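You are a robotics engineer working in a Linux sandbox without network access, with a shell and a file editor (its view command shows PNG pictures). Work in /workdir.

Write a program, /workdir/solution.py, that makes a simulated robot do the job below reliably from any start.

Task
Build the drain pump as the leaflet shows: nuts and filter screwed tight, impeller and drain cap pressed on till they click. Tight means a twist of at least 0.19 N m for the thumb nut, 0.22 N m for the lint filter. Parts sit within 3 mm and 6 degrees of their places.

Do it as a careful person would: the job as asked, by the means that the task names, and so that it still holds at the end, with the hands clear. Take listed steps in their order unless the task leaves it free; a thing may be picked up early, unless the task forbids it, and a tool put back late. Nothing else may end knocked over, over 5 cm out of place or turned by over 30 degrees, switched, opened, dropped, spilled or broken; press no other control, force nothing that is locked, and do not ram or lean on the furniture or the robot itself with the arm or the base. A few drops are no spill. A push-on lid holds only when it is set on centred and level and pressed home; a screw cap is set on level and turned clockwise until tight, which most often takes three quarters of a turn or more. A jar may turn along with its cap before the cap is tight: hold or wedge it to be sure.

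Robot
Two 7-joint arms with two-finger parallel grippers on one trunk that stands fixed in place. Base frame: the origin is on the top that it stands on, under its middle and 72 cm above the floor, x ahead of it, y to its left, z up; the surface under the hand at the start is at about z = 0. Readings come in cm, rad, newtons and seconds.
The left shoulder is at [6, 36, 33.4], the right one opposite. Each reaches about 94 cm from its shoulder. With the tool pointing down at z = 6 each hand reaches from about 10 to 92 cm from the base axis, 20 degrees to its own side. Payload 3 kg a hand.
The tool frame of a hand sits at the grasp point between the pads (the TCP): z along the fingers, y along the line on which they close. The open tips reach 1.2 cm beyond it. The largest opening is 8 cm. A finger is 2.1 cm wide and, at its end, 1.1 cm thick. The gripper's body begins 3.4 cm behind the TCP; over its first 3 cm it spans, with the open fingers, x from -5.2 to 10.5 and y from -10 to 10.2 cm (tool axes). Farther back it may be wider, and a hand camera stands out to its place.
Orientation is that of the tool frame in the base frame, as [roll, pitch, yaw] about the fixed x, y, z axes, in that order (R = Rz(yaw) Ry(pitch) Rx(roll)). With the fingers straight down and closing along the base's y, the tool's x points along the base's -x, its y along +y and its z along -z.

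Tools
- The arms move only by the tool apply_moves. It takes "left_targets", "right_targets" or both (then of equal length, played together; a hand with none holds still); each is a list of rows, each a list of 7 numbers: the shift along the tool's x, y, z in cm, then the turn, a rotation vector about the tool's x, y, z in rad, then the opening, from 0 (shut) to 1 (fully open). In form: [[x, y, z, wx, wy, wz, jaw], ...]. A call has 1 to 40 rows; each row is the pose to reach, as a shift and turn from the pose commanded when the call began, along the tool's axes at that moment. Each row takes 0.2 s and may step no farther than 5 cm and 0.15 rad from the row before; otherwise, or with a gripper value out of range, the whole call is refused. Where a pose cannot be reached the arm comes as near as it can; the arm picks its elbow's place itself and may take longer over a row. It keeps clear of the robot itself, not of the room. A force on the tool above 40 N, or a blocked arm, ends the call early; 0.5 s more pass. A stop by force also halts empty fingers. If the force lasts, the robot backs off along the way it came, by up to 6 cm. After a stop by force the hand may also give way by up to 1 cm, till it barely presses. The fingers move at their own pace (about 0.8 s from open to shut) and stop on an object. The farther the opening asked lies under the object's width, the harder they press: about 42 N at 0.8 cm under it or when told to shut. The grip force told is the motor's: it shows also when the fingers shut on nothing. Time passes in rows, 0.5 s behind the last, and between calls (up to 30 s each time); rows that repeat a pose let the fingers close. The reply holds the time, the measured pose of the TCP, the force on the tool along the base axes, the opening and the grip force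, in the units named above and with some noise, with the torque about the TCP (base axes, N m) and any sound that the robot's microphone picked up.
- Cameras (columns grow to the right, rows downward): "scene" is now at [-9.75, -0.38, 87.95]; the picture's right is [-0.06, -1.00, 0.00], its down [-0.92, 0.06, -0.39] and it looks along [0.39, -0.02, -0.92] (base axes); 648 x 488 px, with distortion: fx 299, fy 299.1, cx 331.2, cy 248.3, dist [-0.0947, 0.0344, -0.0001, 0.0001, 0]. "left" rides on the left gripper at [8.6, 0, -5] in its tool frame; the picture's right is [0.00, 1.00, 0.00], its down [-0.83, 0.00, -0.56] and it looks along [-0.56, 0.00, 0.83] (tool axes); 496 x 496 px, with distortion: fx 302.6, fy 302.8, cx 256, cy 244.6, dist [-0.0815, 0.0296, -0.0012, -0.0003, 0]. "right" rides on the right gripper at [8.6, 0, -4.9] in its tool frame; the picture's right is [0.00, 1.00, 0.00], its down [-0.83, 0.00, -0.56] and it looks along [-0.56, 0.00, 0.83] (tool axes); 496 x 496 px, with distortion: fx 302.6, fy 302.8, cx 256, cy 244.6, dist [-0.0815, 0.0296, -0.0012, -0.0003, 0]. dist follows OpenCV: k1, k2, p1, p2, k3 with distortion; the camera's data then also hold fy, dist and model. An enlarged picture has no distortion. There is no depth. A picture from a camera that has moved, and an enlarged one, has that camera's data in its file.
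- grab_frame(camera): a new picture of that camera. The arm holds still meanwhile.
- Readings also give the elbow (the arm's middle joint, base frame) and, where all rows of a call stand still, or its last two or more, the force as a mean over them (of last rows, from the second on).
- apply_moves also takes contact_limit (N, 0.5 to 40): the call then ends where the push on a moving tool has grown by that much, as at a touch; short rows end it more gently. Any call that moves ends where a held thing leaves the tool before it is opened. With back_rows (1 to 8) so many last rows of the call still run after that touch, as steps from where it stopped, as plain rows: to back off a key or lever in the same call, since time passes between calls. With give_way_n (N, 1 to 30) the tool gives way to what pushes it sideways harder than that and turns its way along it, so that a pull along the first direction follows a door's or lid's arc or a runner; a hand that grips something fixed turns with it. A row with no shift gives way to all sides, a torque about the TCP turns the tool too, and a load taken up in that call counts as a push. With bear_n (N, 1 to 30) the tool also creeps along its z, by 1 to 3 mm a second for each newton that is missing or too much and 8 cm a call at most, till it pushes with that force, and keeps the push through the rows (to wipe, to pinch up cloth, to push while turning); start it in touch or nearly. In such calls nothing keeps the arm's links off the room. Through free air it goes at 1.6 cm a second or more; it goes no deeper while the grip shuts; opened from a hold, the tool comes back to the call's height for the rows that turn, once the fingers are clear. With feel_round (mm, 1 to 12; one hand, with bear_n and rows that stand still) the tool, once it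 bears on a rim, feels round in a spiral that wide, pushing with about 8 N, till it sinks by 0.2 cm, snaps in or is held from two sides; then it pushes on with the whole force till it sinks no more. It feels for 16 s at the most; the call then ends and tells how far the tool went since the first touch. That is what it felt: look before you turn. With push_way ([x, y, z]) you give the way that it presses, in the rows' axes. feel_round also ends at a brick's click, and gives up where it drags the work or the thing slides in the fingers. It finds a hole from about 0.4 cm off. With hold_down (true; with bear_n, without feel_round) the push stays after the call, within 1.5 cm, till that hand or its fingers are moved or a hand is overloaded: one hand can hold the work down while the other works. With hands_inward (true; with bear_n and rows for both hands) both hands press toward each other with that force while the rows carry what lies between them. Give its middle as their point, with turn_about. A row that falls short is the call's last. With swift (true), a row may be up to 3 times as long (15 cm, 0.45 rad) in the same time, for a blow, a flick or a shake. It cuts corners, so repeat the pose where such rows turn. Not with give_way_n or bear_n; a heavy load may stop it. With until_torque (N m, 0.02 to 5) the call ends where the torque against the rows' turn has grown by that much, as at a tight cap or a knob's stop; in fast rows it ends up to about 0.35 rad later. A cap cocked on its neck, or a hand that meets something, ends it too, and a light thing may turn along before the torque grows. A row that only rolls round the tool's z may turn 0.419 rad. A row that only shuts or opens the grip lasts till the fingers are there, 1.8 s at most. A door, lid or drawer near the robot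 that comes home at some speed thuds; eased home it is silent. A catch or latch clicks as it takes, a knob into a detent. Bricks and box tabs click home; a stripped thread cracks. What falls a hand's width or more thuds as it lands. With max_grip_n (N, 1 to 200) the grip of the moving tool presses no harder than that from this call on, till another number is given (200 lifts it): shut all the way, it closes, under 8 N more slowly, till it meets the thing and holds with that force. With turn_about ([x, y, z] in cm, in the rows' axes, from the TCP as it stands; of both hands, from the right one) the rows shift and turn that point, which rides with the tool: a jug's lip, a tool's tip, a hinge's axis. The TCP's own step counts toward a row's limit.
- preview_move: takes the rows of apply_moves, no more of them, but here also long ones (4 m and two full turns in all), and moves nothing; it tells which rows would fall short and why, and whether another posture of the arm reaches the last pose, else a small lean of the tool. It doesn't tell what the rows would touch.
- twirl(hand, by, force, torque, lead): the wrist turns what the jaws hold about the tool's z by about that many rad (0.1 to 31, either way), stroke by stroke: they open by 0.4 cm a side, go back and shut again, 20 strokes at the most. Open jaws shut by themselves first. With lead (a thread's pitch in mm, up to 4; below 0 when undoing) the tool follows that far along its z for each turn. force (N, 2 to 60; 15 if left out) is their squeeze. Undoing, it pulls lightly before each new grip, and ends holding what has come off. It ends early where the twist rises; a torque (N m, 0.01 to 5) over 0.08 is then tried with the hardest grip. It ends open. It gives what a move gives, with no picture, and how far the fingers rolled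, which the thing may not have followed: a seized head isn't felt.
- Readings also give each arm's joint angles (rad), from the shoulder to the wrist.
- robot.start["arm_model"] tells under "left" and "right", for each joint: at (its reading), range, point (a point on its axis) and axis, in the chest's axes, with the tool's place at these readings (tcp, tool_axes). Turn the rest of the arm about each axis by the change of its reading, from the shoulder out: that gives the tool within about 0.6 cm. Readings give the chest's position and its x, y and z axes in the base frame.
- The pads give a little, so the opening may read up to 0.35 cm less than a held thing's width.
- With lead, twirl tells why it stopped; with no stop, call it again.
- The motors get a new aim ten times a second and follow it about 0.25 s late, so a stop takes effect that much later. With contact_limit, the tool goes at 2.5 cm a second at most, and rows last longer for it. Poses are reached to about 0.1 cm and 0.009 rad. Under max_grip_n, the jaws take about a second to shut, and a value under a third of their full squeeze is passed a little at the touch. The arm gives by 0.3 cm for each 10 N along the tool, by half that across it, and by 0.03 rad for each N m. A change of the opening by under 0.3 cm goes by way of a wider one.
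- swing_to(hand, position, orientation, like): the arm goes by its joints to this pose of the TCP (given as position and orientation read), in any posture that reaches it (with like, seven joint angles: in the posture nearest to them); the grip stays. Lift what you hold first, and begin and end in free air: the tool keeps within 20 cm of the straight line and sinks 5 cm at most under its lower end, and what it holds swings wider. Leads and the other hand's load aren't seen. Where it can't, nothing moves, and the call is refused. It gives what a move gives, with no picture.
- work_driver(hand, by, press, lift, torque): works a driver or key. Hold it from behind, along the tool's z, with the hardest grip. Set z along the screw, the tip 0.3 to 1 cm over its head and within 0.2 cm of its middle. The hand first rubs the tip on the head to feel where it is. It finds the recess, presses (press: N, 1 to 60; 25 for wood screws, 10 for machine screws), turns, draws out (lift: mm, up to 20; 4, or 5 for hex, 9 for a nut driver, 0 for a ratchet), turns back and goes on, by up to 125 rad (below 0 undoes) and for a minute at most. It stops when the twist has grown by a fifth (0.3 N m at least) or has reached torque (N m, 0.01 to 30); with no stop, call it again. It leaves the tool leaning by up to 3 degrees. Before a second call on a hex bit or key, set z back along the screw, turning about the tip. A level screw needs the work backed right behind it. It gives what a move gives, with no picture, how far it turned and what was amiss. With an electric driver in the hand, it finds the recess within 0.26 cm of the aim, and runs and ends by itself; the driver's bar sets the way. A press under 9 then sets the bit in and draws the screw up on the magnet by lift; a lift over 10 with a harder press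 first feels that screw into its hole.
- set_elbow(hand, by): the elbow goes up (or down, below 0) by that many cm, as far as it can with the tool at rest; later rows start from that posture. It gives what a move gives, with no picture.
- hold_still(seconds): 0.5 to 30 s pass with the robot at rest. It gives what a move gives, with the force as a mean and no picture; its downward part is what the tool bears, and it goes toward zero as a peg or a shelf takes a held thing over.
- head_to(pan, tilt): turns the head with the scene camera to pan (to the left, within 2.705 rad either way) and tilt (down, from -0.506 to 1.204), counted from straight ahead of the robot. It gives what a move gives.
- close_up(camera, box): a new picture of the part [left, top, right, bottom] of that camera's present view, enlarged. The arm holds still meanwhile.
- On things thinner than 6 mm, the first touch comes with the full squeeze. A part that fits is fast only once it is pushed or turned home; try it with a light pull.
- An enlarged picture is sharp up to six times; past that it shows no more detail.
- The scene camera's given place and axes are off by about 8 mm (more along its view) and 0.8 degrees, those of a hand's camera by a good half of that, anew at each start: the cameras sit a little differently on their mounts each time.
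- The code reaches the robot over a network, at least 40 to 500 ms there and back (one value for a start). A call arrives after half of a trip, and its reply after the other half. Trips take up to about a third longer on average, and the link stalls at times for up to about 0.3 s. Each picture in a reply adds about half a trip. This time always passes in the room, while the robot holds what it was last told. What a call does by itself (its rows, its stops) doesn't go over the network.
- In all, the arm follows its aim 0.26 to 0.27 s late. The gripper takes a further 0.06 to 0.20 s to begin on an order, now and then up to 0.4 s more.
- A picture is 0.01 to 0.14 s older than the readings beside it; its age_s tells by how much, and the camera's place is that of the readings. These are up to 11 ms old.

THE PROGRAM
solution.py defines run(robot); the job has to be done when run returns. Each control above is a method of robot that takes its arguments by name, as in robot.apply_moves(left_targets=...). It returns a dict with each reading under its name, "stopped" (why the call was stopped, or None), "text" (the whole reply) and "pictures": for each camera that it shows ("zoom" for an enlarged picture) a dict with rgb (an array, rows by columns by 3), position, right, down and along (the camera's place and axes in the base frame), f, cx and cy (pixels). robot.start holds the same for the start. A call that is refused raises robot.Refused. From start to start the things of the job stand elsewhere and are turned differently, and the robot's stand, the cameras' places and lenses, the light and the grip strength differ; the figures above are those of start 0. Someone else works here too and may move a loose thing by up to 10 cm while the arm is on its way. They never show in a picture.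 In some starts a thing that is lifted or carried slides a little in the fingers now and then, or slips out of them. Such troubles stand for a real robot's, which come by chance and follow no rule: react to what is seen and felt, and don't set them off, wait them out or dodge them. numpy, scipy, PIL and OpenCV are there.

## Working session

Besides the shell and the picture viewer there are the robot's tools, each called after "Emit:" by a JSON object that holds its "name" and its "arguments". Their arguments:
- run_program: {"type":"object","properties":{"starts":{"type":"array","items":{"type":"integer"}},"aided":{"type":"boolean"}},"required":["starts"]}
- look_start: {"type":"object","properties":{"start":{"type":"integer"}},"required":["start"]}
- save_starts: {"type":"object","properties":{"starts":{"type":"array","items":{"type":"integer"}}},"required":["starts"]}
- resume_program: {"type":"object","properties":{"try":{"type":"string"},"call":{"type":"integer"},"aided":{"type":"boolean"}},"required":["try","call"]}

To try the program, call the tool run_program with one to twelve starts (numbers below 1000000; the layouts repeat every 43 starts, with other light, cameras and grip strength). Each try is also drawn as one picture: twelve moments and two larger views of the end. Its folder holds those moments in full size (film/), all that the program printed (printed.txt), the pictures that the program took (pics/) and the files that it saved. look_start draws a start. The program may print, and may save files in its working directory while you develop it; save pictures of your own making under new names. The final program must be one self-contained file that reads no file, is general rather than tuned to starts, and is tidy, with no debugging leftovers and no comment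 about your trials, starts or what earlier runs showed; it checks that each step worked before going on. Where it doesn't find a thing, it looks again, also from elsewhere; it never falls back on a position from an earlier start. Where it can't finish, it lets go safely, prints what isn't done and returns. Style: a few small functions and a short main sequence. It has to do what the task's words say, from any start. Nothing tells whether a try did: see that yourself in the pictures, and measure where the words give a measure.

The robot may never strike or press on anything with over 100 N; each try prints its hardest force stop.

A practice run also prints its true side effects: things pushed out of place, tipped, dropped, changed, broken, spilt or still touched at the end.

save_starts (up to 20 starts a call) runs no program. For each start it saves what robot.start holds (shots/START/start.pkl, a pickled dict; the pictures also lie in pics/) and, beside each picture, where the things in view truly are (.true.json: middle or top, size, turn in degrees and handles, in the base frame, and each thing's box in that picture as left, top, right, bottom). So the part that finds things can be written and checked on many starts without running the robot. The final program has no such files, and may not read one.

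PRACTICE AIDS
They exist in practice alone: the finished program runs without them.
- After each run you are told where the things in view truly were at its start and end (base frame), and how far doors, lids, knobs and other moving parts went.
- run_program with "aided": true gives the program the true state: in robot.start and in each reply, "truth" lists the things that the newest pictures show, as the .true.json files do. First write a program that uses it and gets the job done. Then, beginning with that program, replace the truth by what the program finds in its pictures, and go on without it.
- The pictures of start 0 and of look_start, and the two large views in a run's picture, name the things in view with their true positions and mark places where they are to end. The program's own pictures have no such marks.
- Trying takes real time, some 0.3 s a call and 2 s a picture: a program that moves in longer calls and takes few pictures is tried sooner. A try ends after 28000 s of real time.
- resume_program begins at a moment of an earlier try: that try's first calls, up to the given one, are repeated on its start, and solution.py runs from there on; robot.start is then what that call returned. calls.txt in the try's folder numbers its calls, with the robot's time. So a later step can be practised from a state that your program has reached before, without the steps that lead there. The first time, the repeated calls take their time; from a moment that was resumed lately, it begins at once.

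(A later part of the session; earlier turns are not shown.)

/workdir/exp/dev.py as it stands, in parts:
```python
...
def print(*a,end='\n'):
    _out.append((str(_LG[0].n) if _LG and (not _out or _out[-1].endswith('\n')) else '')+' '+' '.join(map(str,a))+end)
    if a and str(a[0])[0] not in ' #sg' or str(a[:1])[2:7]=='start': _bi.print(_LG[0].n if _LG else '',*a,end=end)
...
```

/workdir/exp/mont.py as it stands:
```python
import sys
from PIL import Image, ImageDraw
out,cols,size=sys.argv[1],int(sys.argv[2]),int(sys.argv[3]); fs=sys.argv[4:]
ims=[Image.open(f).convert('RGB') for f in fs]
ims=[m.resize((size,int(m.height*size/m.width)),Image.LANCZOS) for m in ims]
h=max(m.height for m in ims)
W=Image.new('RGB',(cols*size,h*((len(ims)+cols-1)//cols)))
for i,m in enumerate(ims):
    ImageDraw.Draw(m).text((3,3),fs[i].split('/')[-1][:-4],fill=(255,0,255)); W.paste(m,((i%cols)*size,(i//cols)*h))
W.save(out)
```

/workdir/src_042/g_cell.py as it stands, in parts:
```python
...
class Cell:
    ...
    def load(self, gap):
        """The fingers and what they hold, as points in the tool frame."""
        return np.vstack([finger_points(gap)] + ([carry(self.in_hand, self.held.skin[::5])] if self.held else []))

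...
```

View /workdir/runs/042_start330/film.png

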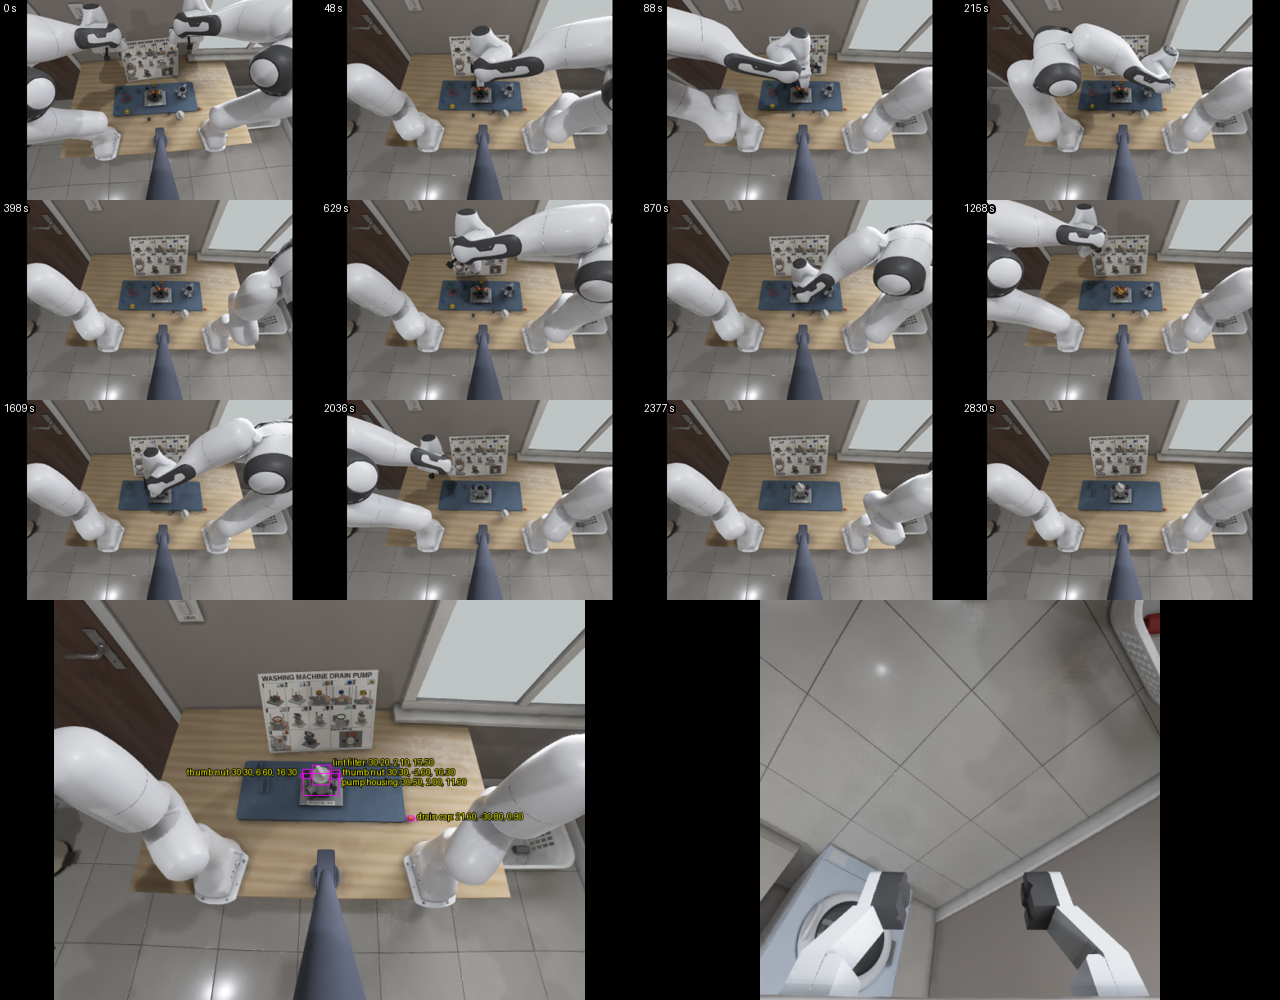

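```bash
cd /workdir/runs/042_start330 && python3 /workdir/exp/mont.py /tmp/m.png 4 380 pics/{763,767,779,783,872,908,912,991}_zoom.png; python3 - <<'E'
L=[l.split() for l in open('calls.txt')]
out=[]
for a,b in zip(L,L[1:]):
    try:
        if int(b[0])>700: out.append('%s%s:%.1f'%(b[0] if b[3]=='close_up' else '',b[3][0],float(b[1])-float(a[1])))
    except Exception: pass
print(' '.join(out))
E
cd /workdir; sed -n '/drain cap t/,/drain cap held/p' runs/036_start29/out.txt | cut -c1-110 | head -20; python3 - <<'E'
import pickle,glob,numpy as np
np.set_printoptions(precision=2,suppress=True)
for d in sorted(glob.glob('/workdir/runs/04[1]_*')+glob.glob('/workdir/runs/038_*')):
    S=[a[2] for n,a,r in pickle.load(open(d+'/log.pkl','rb')) if n=='note' and a[0]=='state'][0]
    print(d[-8:],S['board'][:3,3],'%.2f'%np.degrees(np.arctan2(S['board'][1,0],S['board'][0,0])),S['motor'][:3,3])
E
```

```text
701c:0.2 702c:0.3 s:22.6 a:1.1 705c:0.2 a:10.7 s:1.9 a:1.1 709c:0.3 a:1.9 a:1.2 a:1.3 a:1.5 s:2.7 s:2.0 a:1.1 717c:0.2 s:11.0 a:1.1 720c:0.2 a:10.6 s:1.5 a:1.1 724c:0.2 a:1.7 a:1.5 a:1.1 a:1.5 s:2.5 s:1.8 a:1.2 732c:0.1 s:10.9 s:2.2 s:2.4 s:2.1 a:1.2 s:3.1 s:2.8 s:2.5 a:1.1 742c:0.1 a:11.3 s:1.4 a:1.1 746c:0.2 a:1.9 a:1.4 a:1.1 a:1.5 a:1.7 s:5.1 a:1.1 754c:0.2 s:11.2 s:2.4 s:2.5 s:2.4 a:1.1 s:3.7 s:2.1 s:2.9 s:2.2 s:1.7 s:1.8 a:1.1 767c:0.2 a:10.9 s:1.4 a:1.1 771c:0.2 a:2.7 a:1.3 a:1.2 a:1.5 s:2.9 s:2.3 a:1.1 779c:0.2 s:11.3 a:1.1 782c:0.2 a:11.3 s:1.5 a:1.1 786c:0.2 a:1.8 a:1.3 a:1.1 a:1.6 s:2.4 s:1.8 a:1.1 794c:0.2 s:12.6 a:1.3 797c:0.2 s:11.4 s:1.7 s:2.2 s:2.1 s:2.2 s:2.1 a:1.1 a:1.5 s:2.2 s:2.6 s:2.0 s:2.1 a:1.1 811c:0.2 a:1.9 a:1.2 a:1.2 a:1.5 a:2.1 s:5.2 a:1.1 819c:0.2 s:10.8 s:2.6 s:3.3 s:2.4 a:1.1 s:2.8 s:2.9 s:2.1 s:2.2 s:2.5 s:1.8 a:1.1 832c:0.2 a:11.2 s:1.9 a:1.1 836c:0.1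 a:2.1 a:1.2 a:1.1 a:1.5 s:3.5 s:2.0 a:1.1 844c:0.2 s:11.3 a:1.1 847c:0.2 a:11.0 a:1.5 a:1.3 851c:0.2 a:1.8 a:1.5 a:1.1 a:1.5 s:2.3 s:1.8 a:1.2 859c:0.1 s:11.6 a:1.1 862c:0.2 a:10.6 s:2.2 a:1.1 866c:0.2 a:1.9 a:1.5 a:1.0 a:1.6 s:2.7 s:2.0 a:1.1 874c:0.2 s:10.6 s:3.0 s:2.2 s:2.2 a:1.1 s:3.8 s:2.7 s:3.3 a:1.1 884c:0.1 a:11.2 s:1.3 a:1.1 888c:0.2 a:2.2 a:1.1 a:1.5 a:1.9 s:3.0 s:3.0 a:1.1 896c:0.1 s:10.9 s:2.5 s:2.4 s:2.4 a:1.1 s:2.9 s:2.9 s:2.1 s:2.9 s:1.8 s:1.7 a:1.1 909c:0.2 a:11.0 s:1.4 a:1.1 913c:0.3 a:1.9 a:1.4 a:1.1 a:1.6 s:3.1 s:1.8 a:1.9 921c:0.2 s:13.0 a:1.1 924c:0.2 a:11.0 s:1.4 a:1.1 928c:0.2 a:1.9 a:1.4 a:1.6 s:2.0 s:1.9 s:2.2 s:2.3 s:2.2 s:2.3 a:1.1
489 # 489 drain cap t 1209.8
492    far 0.81 [ 21.69 -30.64   0.99] 90
499    near 0.85 0.82 [ 21.7  -30.62   1.02] 90 left cross -120
501 Trying again: the fingers have met something at the drain cap
507    refind 0.66 [30.33  2.2   0.98] -0.68
510    far 0.75 [ 21.71 -30.55   1.01] 90
514    near 0.74 0.66 [ 21.68 -30.6    0.95] 90 left cross 60
519    gap 2.24 2.9773867856549976 False
525    set up [ 35.99 -25.96   1.95] 90 -0.00
539    far 0.83 [ 35.97 -26.03   2.04] 89
543    near 0.88 0.86 [ 35.96 -26.01   2.  ] 90 right cross 86
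548    gap 1.68 1.8 True
562 Trying again: the right arm finds no way there
571    set up [ 39.95 -26.03   2.25] 14 0.02
573 Trying again: the right arm finds no way there
579    refind 0.57 [30.29  2.11  0.98] -1.03
582    far 0.81 [ 39.87 -25.86   2.3 ] 5
585    near 0.56 0.52 [ 39.83 -25.86   1.86] 0 right cross 150
598    near 0.45 0.26 [ 39.81 -25.84   1.86] 0 left final -131
598 Trying again: the drain cap is not where it was just seen
start131 [30.44  7.03  1.  ] -0.10 [30.48  6.89  1.  ]
start134 [30.53  2.27  1.  ] -0.03 [30.56  2.09  1.  ]
start135 [30.39 -2.88  1.  ] -0.43 [30.45 -2.99  1.  ]
start137 [30.43 -2.84  1.  ] 0.04 [30.46 -3.05  1.  ]
start140 [30.43  2.34  1.  ] -0.58 [30.45  2.1   1.  ]
start144 [30.46  2.15  1.  ] -0.22 [30.49  2.1   1.  ]
start188 [30.47 12.36  1.  ] -0.01 [30.52 12.11  1.  ]
start225 [ 30.44 -17.81   1.  ] 0.50 [ 30.46 -18.     1.  ]
start314 [30.44  1.93  1.  ] -0.31 [30.46  1.87  1.  ]
start315 [30.53  2.24  1.  ] -0.19 [30.58  2.09  1.  ]
start318 [30.5   2.28  1.  ] -0.63 [30.55  2.07  1.  ]
start319 [30.45  2.26  1.  ] -0.14 [30.48  2.13  1.  ]
start320 [30.47 12.26  1.  ] -0.15 [30.51 12.1   1.  ]
start328 [30.54  2.07  1.  ] -0.33 [30.55  1.94  1.  ]
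start338 [30.58  7.17  1.  ] 0.10 [30.61  7.02  1.  ]
start343 [30.51  2.14  1.  ] -0.26 [30.55  2.03  1.  ]
```

View /tmp/m.png

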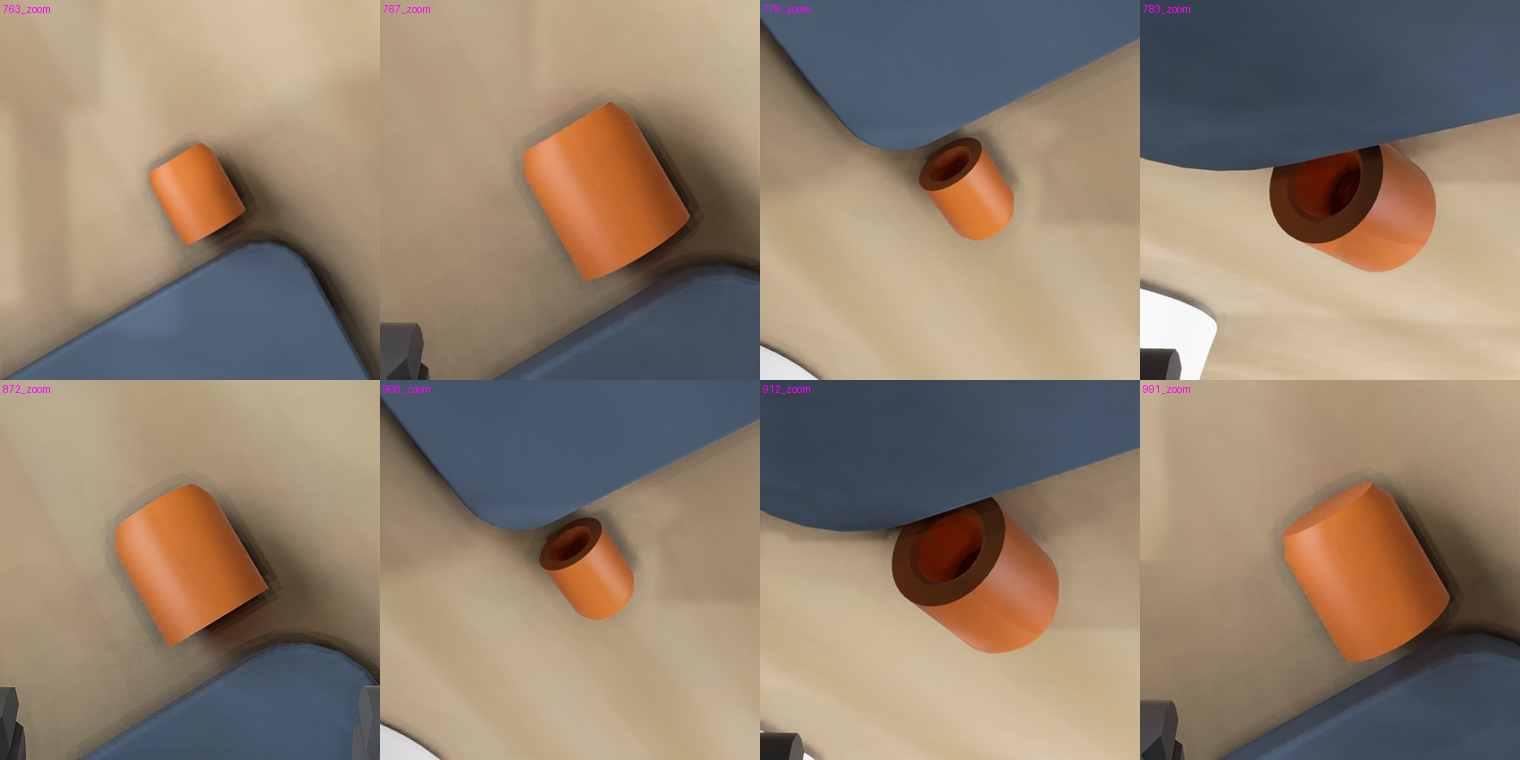

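```bash
cd /workdir && cmp solution.py final_042.py && echo same && wc solution.py && ls && ls src && ls -d tries/* 2>/dev/null | tail -20
```

```text
same
 1727 11509 89628 solution.py
exp
final_039.py
final_042.py
fk.sh
log.pkl
mk.sh
pics
runs
shots
solution.py
src
src_029
src_030
src_032
src_033
src_035
src_037
src_038
src_039
src_040
src_042
start0
a_base.py
b_shapes.py
c_arm.py
d_room.py
e_sight.py
f_parts.py
g_cell.py
h_find.py
i_handle.py
j_fit.py
k_main.py
```

```bash
cd /workdir && cat src/i_handle.py
```

```text
# ---------------------------------------------------------------- picking up

@dataclass
class Grip:
    arm: Arm
    tool: np.ndarray
    width: float
    final: bool               # whether the part can go in as it is held


@contextmanager
def trying(grip):
    """A grip that ends in trouble is the last choice from then on."""
    try:
        yield
    except Trouble:
        grip.arm.shunned.append(grip.tool)
        raise


def seatings(base, part, in_hand, height):
    """The tool poses that hold a part at a height over its seat, turned so that the hand has room."""
    seat, tool = base @ shift(z=height) @ part.seat, inv(in_hand)
    turns = [0] if part.period == 360 else np.array(part.yaws) - heading(tool[:3, 0])
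    return np.array([seat @ spin(turn) @ tool for turn in turns])


def final_holds(cell, part):
    """For each arm, the tool poses on a part with which it can put that in, each with how much worse than the best it is."""
    room, load, holds = cell.room(part, pump=False), finger_points(part.width), {arm: [] for arm in cell.arms}
    for arm, turn in product(cell.arms, range(0, 360, np.clip(part.period, 10, 180))):
        hold = spin(turn) @ part.hold
        if turn == 0 or part.period == 360:
            tightness = postures(arm, room, seatings(cell.motor, part, inv(hold), cell.hover(part)), load)[1].min()
        holds[arm] += [(shift(z=rise) @ hold, tightness + 8 * rise) for rise in ((0, .2) if part.shape in RINGS else (0,))]
    best = min(cost for arm in cell.arms for _, cost in holds[arm])
    return {arm: [(hold, 2 * (cost - best)) for hold, cost in holds[arm] if cost < np.inf] for arm in cell.arms}


def handiest(cell, part, arm, choice, room, load):
    """The cost of the best of some tool poses at a part that an arm can come down to, and that pose; each has its own cost."""
    if choice:
        tools, costs = map(np.array, zip(*choice))
        joints, tightness = postures(arm, room, tools, load)
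        costs = costs + tightness + .15 * norm(joints - arm.joints)
        for index in np.argsort(costs)[:min(10, np.isfinite(costs).sum())]:
            hover = cell.before(tools[index], part)
            posture, possible = arm.solve(hover[None], joints[index])
            if possible[0] and min(room.headroom(arm, posture, .25, load), apart(arm, posture, load)) > 0:
                if len(ladder(arm, room, hover, posture[0], load)) > len(HEIGHTS) / 2:
                    return costs[index], tools[index]
    return np.inf, None


def leans(height):
    """How far the hand can lean either way with its pads at a height over the table."""
    return PITCHES + np.clip(height - 2, 0, 2.4) * np.array([-5.5, 8])


def righting(axis, height=0):
    """The hand's pitch that best stands up an axis given in the tool frame, and the tilt that is left then."""
    pitch = np.clip(np.degrees(np.arctan2(axis[0], -axis[2])), *leans(height))
    return pitch, angle(hand_down(0, pitch)[:3, :3] @ axis, UP)


def roomy(tools, costs, room, pads):
    """The best of some tool poses that leave the fingers room, also of those that keep away from the arms' feet."""
    points, off_foot = carry(tools, pads), norm(abs(tools[:, :2, 3]) - (6, 36)).clip(0, 18)
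    for margin, tightness in (.5, 0), (.25, 1):
        clear = room.above(points, margin).min(1, initial=1) > .08
        if clear.any():
            return [(tools[best], costs[best] + tightness)
                    for best in {np.where(clear, costs - pull * off_foot, np.inf).argmin() for pull in (0, 2, 8)}]
    return []


def cross_grips(part, room, width):
    """The tool poses that close level on a part however it lies, and what is bad about each.

    With a width that is more than the part's own, they may close on it askew.
    """
    low, high, girth = part.girth
    band, lean = carry(part.place, np.linspace(low, high, 20)[:, None] * UP), heading(part.place[:3, 2])
    offsets = np.array([shift(-across, 0, -depth) for across in np.linspace(-.6, .6, 7)
                        for depth in np.linspace(0, 1 + (high - low) / 2, 16)])
    pads, body = finger_points(width + 1.2), carry(part.place, part.skin)
    yaws = (lean, lean + 180) if 6 < part.tilt < 174 and width == girth else range(0, 360, 15)
    for yaw, pitch in product(yaws, np.linspace(*PITCHES, 9)):
        deepest = pose(band.mean(0)) @ hand_down(yaw, pitch)
        tools, points = deepest @ offsets, carry(inv(deepest), body)
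        x, _, z = carry(inv(tools), band).T
        touch = ((abs(x) < .8) & (abs(z - .35) < .8)).mean(0) * (high - low)
        x, _, z = (points[abs(points[:, 1]) > width / 2 + .2] - offsets[:, None, :3, 3]).T
        fitting = (touch > min(.2, .3 * (high - low))) & ~((abs(x) < 1.3) & (z < 1.4)).any(0)
        fitting &= (points[:, 2] + 1.1 * (abs(points[:, 0]) > 4)).min() > offsets[:, 2, 3] - 2.9
        righted, left = righting(part.place[:3, 2] @ tools[0, :3, :3])
        costs = left / 4 + (abs(pitch) + abs(righted)) / 80 + abs(offsets[:, 0, 3]) + 4 * (min(high - low, .9) - touch).clip(0)
        yield from roomy(tools[fitting], costs[fitting], room, pads)


def facing_sides(points, width):
    """The spots at which the pads find two sides that face each other, on some points in the tool frame.

    Each comes with how far from the pads' middles they touch.
    """
    for across in np.arange(points[:, 0].min() + .4, points[:, 0].max() - .3, .4):
        aside = abs(points[:, 0] - across)
        path = points[aside < 1.25]
        for depth in np.arange(path[:, 2].min() - .4, (points[:, 2] + 1.1 * (aside > 4)).min() + 2.9, .4):
            x, y, z = (path[path[:, 2] < depth + 1.45] - (across, 0, depth)).T
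            sides = [(z > -.6) & (abs(y - end) < .08) for end in (y.min(), y.max())]
            if 1 < np.ptp(y) < width and all(side.any() for side in sides):
                one, other = (np.array([x[side].mean(), z[side].mean() - .2]) for side in sides)
                if max(norm(one), norm(other), 1.4 * norm(one - other)) < .7:
                    yield (across, (y.min() + y.max()) / 2, depth), norm(one) + norm(other)


def nips(part, room, width):
    """Like cross_grips, but on any rim, pipe or ear of the part that has two sides facing each other."""
    body, pads = carry(part.place, part.skin), finger_points(width + 1.2)
    for yaw, pitch in product(heading(part.place[:3, 2]) + np.arange(0, 360, 15), np.linspace(*leans(np.ptp(body[:, 2])), 11)):
        facing, found = pose(part.centre()) @ hand_down(yaw, pitch), []
        for spot, off in facing_sides(carry(inv(facing), body), width):
            tool = facing @ pose(spot)
            low, high = leans(tool[2, 3] - body[:, 2].min())
            if low - 1 < pitch < high + 1:
                righted, left = righting(part.place[:3, 2] @ tool[:3, :3], (inv(part.place) @ tool)[2, 3])
                found.append((tool, left / 4 + (abs(pitch) + abs(righted)) / 80 + off + .2 * norm(np.array(spot))))
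        if found:
            yield from roomy(*map(np.array, zip(*found)), room, pads)


def plan_grip(cell, part):
    """The handiest grip on a part: one in which it can go in, or else one for setting it up elsewhere."""
    best, grip, room = np.inf, None, cell.room(part)
    widest = min(6.7, 2 * part.radius + .3)
    for kind, width, drawback in ((None, part.width, 0), (cross_grips, part.girth[2], 5),
                                  (nips, widest, 9 if part.shape is HOUSING else 34), (cross_grips, widest, 30)):
        final, drawback = kind is None, drawback + 3 * part.moves * bool(kind)
        if best < drawback + 2 or final and part.tilt > (30 if part.shape is HOUSING else 1):
            continue
        if final:
            choices = {arm: [(part.place @ hold, cost) for hold, cost in holds] for arm, holds in final_holds(cell, part).items()}
        else:
            choices = dict.fromkeys(cell.arms, list(kind(part, room, width)))
        for arm, choice in choices.items():
            cost, tool = handiest(cell, part, arm, choice, room, finger_points(width + 1.2))
            if (cost := cost + drawback + 1.5 * (arm is not cell.arm)) < best:
                best, grip = cost, Grip(arm, tool, width, final)
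    return grip


def examine(cell, part):
    """Finds from near by how a part lies, and gives the pictures; none if it is not where it was."""
    grip, spot, views = plan_grip(cell, part), part.centre(), []
    arm = grip.arm if grip else cell.nearer_arm(spot)
    yaw = heading(grip.tool[:3, 0] if grip else spot - cell.motor[:3, 3])
    for turn, enough in (0, part.plain), (70, part.plain - .15):
        views.insert(0, look_from(cell, arm, spot, 15, part.radius + 3.5, yaw + turn, past=surroundings(cell, part, spot, 9)[1:]))
        place, score = make_out(cell, part, views, spot, 3)
        print('   far %.2f' % score, part.centre(place), round(angle(place[:3, 2], UP)))  # dev
        if score > enough:
            part.place = place
            return views
    part.lost = True


def search(cell, part):
    """Looks everywhere for a part, and gives near pictures of it."""
    refuted = []
    for views in lookouts(cell, cell.motor[:3, 3] + (10, 0, 0) if part.place is None else part.centre()):
        for tilts in (0,), (20, 180, *part.lies):
            for place, score in candidates(cell, part, views, tilts, 4)[:2]:
                print('   candidate %.2f' % score, part.centre(place), round(angle(place[:3, 2], UP)))  # dev
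                if score > .42 and sum(norm(part.centre(place) - spot) < 2 for spot in refuted) < 1 + (score > .6):
                    refuted.append(part.centre(place))
                    part.place, part.lost = place, False
                    if near := examine(cell, part):
                        return near
    raise Missing(f"the {part.name} is nowhere to be seen")


def make_room(cell, part):
    """Sets aside a neighbour that keeps the hand from a part, and gives the grip that this allows."""
    for other in sorted(cell.loose(part), key=lambda other: norm(other.centre() - part.centre()))[:4]:
        other.lost = True
        helps, other.lost = plan_grip(cell, part), False
        if helps and plan_grip(cell, other):
            take(cell, other, approach(cell, other))
            set_up(cell, other, away_from=part)
            if grip := plan_grip(cell, part):
                return grip
    raise Trouble(f"there is no room for the fingers at the {part.name}")


def confirm(cell, part, views):
    """Tells whether a part shows in the first of some views, and fits it anew.  Drops views that disagree with that one."""
    part.place, others = polish(cell, part, views, part.place)[0], surroundings(cell, part, part.centre(), 6)
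    score = refine(views[:1], part.shape, part.place, [.05] * 3 + [0] * 3, others)[1]
    print('   near %.2f' % score, part.centre(), round(part.tilt), cell.arm.side)  # dev
    if score < part.plain - .1:
        place, better = make_out(cell, part, views[:1], part.centre(), .5)
        print('   alone %.2f' % better, part.centre(place), round(angle(place[:3, 2], UP)))  # dev
        if better > max(score + .1, part.plain - .1) and norm(part.centre(place) - part.centre()) < .7:
            part.place, score = place, better
            del views[1:]
    return score > .4


def approach(cell, part):
    """Looks at a part from nearer and nearer; ends with the open fingers over it, and gives the grip."""
    views = not part.lost and examine(cell, part) or search(cell, part)
    for _ in range(3):
        grip = plan_grip(cell, part) or make_room(cell, part)
        grip.arm.opening, seen, camera = grip.width + 1.2, part.place, cell.cameras[grip.arm]
        with trying(grip):
            cell.travel(grip.arm, [grip.tool], part=part)
            views = [camera.look(part.centre(), part.radius + 1.5), *(view for view in views if view.camera is camera)]
            if not confirm(cell, part, views):
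                raise Trouble(f"the {part.name} is not where it was just seen")
        if angle(seen[:3, 2], part.place[:3, 2]) < 5 and norm(part.centre(seen) - part.centre()) < .3:
            slid = np.maximum(part.centre() - part.centre(seen), (-1, -1, 0))
            turn = part.place @ inv(seen) if part.period > 1 and (grip.final or part.tilt < 1) else pose(slid)
            return Grip(grip.arm, turn @ grip.tool, grip.width, grip.final)
    raise Trouble(f"the pictures of the {part.name} do not agree")


def take(cell, part, grip):
    arm = grip.arm
    with trying(grip):
        cell.move(grip.tool @ shift(z=-.9), contact_limit=8)
        touched = bool(arm.go(grip.tool, step=.25, hold=1, contact_limit=5)["stopped"]) or arm.push > 2.2
        short = (arm.tool - grip.tool)[2, 3]
        if short > .3:
            raise Trouble(f"the fingers do not get down to the {part.name}")
        settle(cell, shift(z=touched * (short + .08)) @ grip.tool, .08)
        arm.ease()
        arm.go(arm.tool, opening=0)
        print('   gap', arm.gap, grip.width, touched)  # dev
        if not (grip.width - .5 if grip.final else .5) < arm.gap < grip.width + .3:
            let_go(cell, widen=max(1, grip.width + 1 - arm.gap))
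            raise Trouble(f"the fingers did not close on the {part.name}")
    cell.held, cell.in_hand = part, inv(arm.tool) @ part.place
    cell.in_hand[1, 3] += (part.centre(inv(grip.tool) @ part.place) - part.centre(cell.in_hand))[1]
    cell.move(arm.lifted(2.5), step=1.5)


def let_go(cell, rise=4., widen=1.):
    """Opens the fingers and lifts the hand; from under the housing's ears it draws back first."""
    arm, part, cell.held = cell.arm, cell.held, None
    arm.ease()
    arm.go(arm.tool, opening=arm.gap + widen)
    if part and part.shape is HOUSING:
        cell.check(arm.go(cell.before(arm.tool, part), step=1.5))
    cell.move(shift(z=rise) @ arm.tool, hold=1)


def free_spots(cell, part, away_from):
    """Level spots with room around them, the best first."""
    room, spots = cell.room(part), np.mgrid[16:52:2, -44:45:2, 0:1].reshape(3, -1).T.astype(float)
    local = carry(inv(cell.board), spots)
    edge = np.maximum(abs(local[:, 0] - 2) - 12.5, abs(local[:, 1]) - 31)
    spots[:, 2] = (edge < 0) * cell.board[2, 3]
    free = sum(room.above(spots, margin) > -low for margin, low in ((4, .2), (6, 1.2), (6, 3.5), (9, 3.5), (12, 3.5)))
    costs = .05 * norm(spots - part.centre()) + .05 * norm(spots - cell.motor[:3, 3]) - free
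    costs += .2 * (34 - norm(abs(spots[:, :2]) - (6, 36))).clip(0)
    if away_from:
        costs += (15 + part.radius - norm(spots - away_from.centre())).clip(0)
    fitting = (abs(edge) > part.radius + 1) & (room.above(spots, round(part.radius + 2.5)) > -.2)
    return spots[fitting][np.argsort(costs[fitting])]


def retaking(arm, room, places, holds, width):
    """For each of some places of a part, the cost of the best of some holds on it."""
    tools, costs = map(np.array, zip(*holds or [(np.eye(4), np.inf)]))
    tightness = postures(arm, room, (places[:, None] @ tools).reshape(-1, 4, 4), finger_points(width + 1.2))[1]
    return (tightness.reshape(len(places), -1) + costs).min(1).clip(0, 30)


def set_up(cell, part, away_from=None):
    """Puts the held part down on a free spot, as upright as the hand can turn it, and with room for the next grip."""
    arm, (pitch, left) = cell.arm, righting(cell.in_hand[:3, 2])
    room, load, holds, plans = cell.room(), cell.load(arm.gap + 1), final_holds(cell, part), []
    ways = {righting(cell.in_hand[:3, 2], share * inv(cell.in_hand)[2, 3] * (part.shape is HOUSING)) for share in (0, .75, 1)}
    turned, tilts = map(np.array, zip(*((hand_down(yaw, lean), tilt) for lean, tilt in ways for yaw in range(0, 360, 15))))
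    rises = np.maximum(.1 - carry(turned, load)[..., 2].min(1), .22 - carry(turned, finger_points(arm.gap))[..., 2].min(1))
    offsets = [pose((*-part.centre(tool @ cell.in_hand)[:2], rise)) for tool, rise in zip(turned, rises)]
    upright = np.array([spin(heading((tool @ cell.in_hand)[:3, 0])) for tool in turned[:None if part.period > 1 else 1]])
    for spot in free_spots(cell, part, away_from)[:75:3]:
        tools = pose(spot) @ offsets @ turned
        costs = np.min([retaking(other, room, pose(spot) @ upright, holds[other], part.width) for other in cell.arms], 0)
        costs = costs + (tilts - tilts.min()) / 3
        if left > 10 and part.shape is not HOUSING:
            next_hold = tip(sum(PITCHES) - 2 * pitch)
            costs += retaking(arm, room, pose(spot + 1.5 * UP) @ turned, [(next_hold, 0)], part.girth[2])
        cost = handiest(cell, part, arm, list(zip(tools, costs)), room, load)[0]
        if cost < np.inf:
            plans.append((cost + .1 * len(plans), tools, costs))
        if cost < 2 + .3 * len(plans):
            break
    if not plans:
        raise Trouble(f"there is no free spot for the {part.name}")
    _, tools, costs = min(plans, key=lambda plan: plan[0])
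    tool = tools[cell.travel(arm, tools, costs, part)]
    arm.go(shift(z=-.15) @ tool, step=.3, hold=1, contact_limit=3)
    part.place, part.moves = arm.tool @ cell.in_hand, part.moves + 1
    print('   set up', part.centre(), round(part.tilt), '%.2f' % (arm.tool - tool)[2, 3])  # dev
    let_go(cell)


def pick_up(cell, part):
    """Takes a part in the grip in which it goes in, setting it up on a free spot first where that is needed."""
    while part.moves < 10:
        grip = approach(cell, part)
        take(cell, part, grip)
        if grip.final:
            return
        set_up(cell, part)
    raise Missing(f"the {part.name} does not stand up")


def settle(cell, tool, within=.045):
    """Takes out what friction has left of a move."""
    arm = cell.arm
    for _ in range(5):
        error = inv(arm.tool) @ tool
        if norm(error[:3, 3]) < within and norm(rotvec(error)) < .012 or arm.push > 6:
            break
        cell.move(arm.tool @ pose(.6 * error[:3, 3], .6 * rotvec(error)), hold=1)
```

```bash
cd /workdir && ls -ld --time-style=full-iso runs/04[012]* | head -40; d=$(ls -d runs/042*330*); ls $d; cat $d/printed.txt | tail -30; wc -l $d/calls.txt; tail -150 $d/calls.txt | cut -c1-200
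```

```text
drwxr-xr-x 4 agent agent 4096 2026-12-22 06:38:11.120152610 +0000 runs/041_start314
drwxr-xr-x 4 agent agent 4096 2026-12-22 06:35:19.684146702 +0000 runs/041_start315
drwxr-xr-x 4 agent agent 4096 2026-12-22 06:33:03.856142020 +0000 runs/041_start318
drwxr-xr-x 4 agent agent 4096 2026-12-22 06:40:53.688158213 +0000 runs/041_start319
drwxr-xr-x 4 agent agent 4096 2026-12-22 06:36:53.324149929 +0000 runs/041_start320
drwxr-xr-x 4 agent agent 4096 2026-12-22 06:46:38.120170083 +0000 runs/041_start328
drwxr-xr-x 4 agent agent 4096 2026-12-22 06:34:57.572145940 +0000 runs/041_start338
drwxr-xr-x 4 agent agent 4096 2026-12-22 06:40:02.592156452 +0000 runs/041_start343
drwxr-xr-x 4 agent agent 4096 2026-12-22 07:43:03.820286769 +0000 runs/042_start301
drwxr-xr-x 4 agent agent 4096 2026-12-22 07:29:59.148259726 +0000 runs/042_start302
drwxr-xr-x 4 agent agent 4096 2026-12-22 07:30:04.916259925 +0000 runs/042_start304
drwxr-xr-x 4 agent agent 4096 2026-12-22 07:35:09.660270428 +0000 runs/042_start305
drwxr-xr-x 4 agent agent 4096 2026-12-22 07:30:19.696260434 +0000 runs/042_start308
drwxr-xr-x 4 agent agent 4096 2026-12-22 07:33:13.188266414 +0000 runs/042_start310
drwxr-xr-x 4 agent agent 4096 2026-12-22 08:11:35.008345744 +0000 runs/042_start330
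drwxr-xr-x 4 agent agent 4096 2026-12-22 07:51:14.956303696 +0000 runs/042_start333
calls.txt
film
film.png
pics
printed.txt
solution.py
Trying again: the rotor is not where it was just seen
Trying again: the fingers did not close on the rotor
rotor: in, +0.4 mm from its seat
bearing: in, +0.7 mm from its seat
shaft seal: in, +0.4 mm from its seat
impeller: clicked home, +1.1 mm from its seat
red seal: in, +0.4 mm from its seat
housing: in, +0.0 mm from its seat
left nut: tight, -0.1 mm from its seat
right nut: tight, -0.3 mm from its seat
left nut: tight, -0.7 mm from its seat
green seal: in, -0.2 mm from its seat
filter: tight, +0.2 mm from its seat
Trying again: the fingers do not get down to the drain cap
Trying again: the fingers do not get down to the drain cap
Trying again: the fingers do not get down to the drain cap
Trying again: the fingers do not get down to the drain cap
Trying again: the fingers do not get down to the drain cap
Trying again: the fingers do not get down to the drain cap
Trying again: the fingers do not get down to the drain cap
Trying again: the fingers do not get down to the drain cap
Trying again: the fingers do not get down to the drain cap
Trying again: stopped in row 1 (right hand): the force on the tool passed its limit at 40 N (the readings are from after the stop); the commanded pose is now the measured one
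Trying again: the fingers do not get down to the drain cap
Trying again: the fingers do not get down to the drain cap
Stopped: the drain cap cannot be fitted.  Not done: drain cap
938 runs/042_start330/calls.txt
789 2454.1 s apply_moves
790 2455.7 s apply_moves
791 2458.1 s swing_to
792 2459.9 s swing_to
793 2461.0 s apply_moves
794 2461.2 s close_up
795 2473.8 s swing_to
796 2475.1 s apply_moves
797 2475.3 s close_up
798 2486.7 s swing_to
799 2488.4 s swing_to
800 2490.6 s swing_to
801 2492.7 s swing_to
802 2494.9 s swing_to
803 2497.0 s swing_to
804 2498.1 s apply_moves
805 2499.6 s apply_moves
806 2501.8 s swing_to
807 2504.4 s swing_to
808 2506.4 s swing_to
809 2508.5 s swing_to
810 2509.6 s apply_moves
811 2509.8 s close_up
812 2511.7 s apply_moves
813 2512.9 s apply_moves
814 2514.1 s apply_moves
815 2515.6 s apply_moves
816 2517.7 s apply_moves
817 2522.9 s swing_to
818 2524.0 s apply_moves
819 2524.2 s close_up
820 2535.0 s swing_to
821 2537.6 s swing_to
822 2540.9 s swing_to
823 2543.3 s swing_to
824 2544.4 s apply_moves
825 2547.2 s swing_to
826 2550.1 s swing_to
827 2552.2 s swing_to
828 2554.4 s swing_to
829 2556.9 s swing_to
830 2558.7 s swing_to
831 2559.8 s apply_moves
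832 2560.0 s close_up
833 2571.2 s apply_moves
834 2573.1 s swing_to
835 2574.2 s apply_moves
836 2574.3 s close_up
837 2576.4 s apply_moves
838 2577.6 s apply_moves
839 2578.7 s apply_moves
840 2580.2 s apply_moves
841 2583.7 s swing_to
842 2585.7 s swing_to
843 2586.8 s apply_moves
844 2587.0 s close_up
845 2598.3 s swing_to
846 2599.4 s apply_moves
847 2599.6 s close_up
848 2610.6 s apply_moves
849 2612.1 s apply_moves
850 2613.4 s apply_moves
851 2613.6 s close_up
852 2615.4 s apply_moves
853 2616.9 s apply_moves
854 2618.0 s apply_moves
855 2619.5 s apply_moves
856 2621.8 s swing_to
857 2623.6 s swing_to
858 2624.8 s apply_moves
859 2624.9 s close_up
860 2636.5 s swing_to
861 2637.6 s apply_moves
862 2637.8 s close_up
863 2648.4 s apply_moves
864 2650.6 s swing_to
865 2651.7 s apply_moves
866 2651.9 s close_up
867 2653.8 s apply_moves
868 2655.3 s apply_moves
869 2656.3 s apply_moves
870 2657.9 s apply_moves
871 2660.6 s swing_to
872 2662.6 s swing_to
873 2663.7 s apply_moves
874 2663.9 s close_up
875 2674.5 s swing_to
876 2677.5 s swing_to
877 2679.7 s swing_to
878 2681.9 s swing_to
879 2683.0 s apply_moves
880 2686.8 s swing_to
881 2689.5 s swing_to
882 2692.8 s swing_to
883 2693.9 s apply_moves
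884 2694.0 s close_up
885 2705.2 s apply_moves
886 2706.5 s swing_to
887 2707.6 s apply_moves
888 2707.8 s close_up
889 2710.0 s apply_moves
890 2711.1 s apply_moves
891 2712.6 s apply_moves
892 2714.5 s apply_moves
893 2717.5 s swing_to
894 2720.5 s swing_to
895 2721.6 s apply_moves
896 2721.7 s close_up
897 2732.6 s swing_to
898 2735.1 s swing_to
899 2737.5 s swing_to
900 2739.9 s swing_to
901 2741.0 s apply_moves
902 2743.9 s swing_to
903 2746.8 s swing_to
904 2748.9 s swing_to
905 2751.8 s swing_to
906 2753.6 s swing_to
907 2755.3 s swing_to
908 2756.4 s apply_moves
909 2756.6 s close_up
910 2767.6 s apply_moves
911 2769.0 s swing_to
912 2770.1 s apply_moves
913 2770.4 s close_up
914 2772.3 s apply_moves
915 2773.7 s apply_moves
916 2774.8 s apply_moves
917 2776.4 s apply_moves
918 2779.5 s swing_to
919 2781.3 s swing_to
920 2783.2 s apply_moves
921 2783.4 s close_up
922 2796.4 s swing_to
923 2797.5 s apply_moves
924 2797.7 s close_up
925 2808.7 s apply_moves
926 2810.1 s swing_to
927 2811.2 s apply_moves
928 2811.4 s close_up
929 2813.3 s apply_moves
930 2814.7 s apply_moves
931 2816.3 s apply_moves
932 2818.3 s swing_to
933 2820.2 s swing_to
934 2822.4 s swing_to
935 2824.7 s swing_to
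936 2826.9 s swing_to
937 2829.2 s swing_to
938 2830.3 s apply_moves
```

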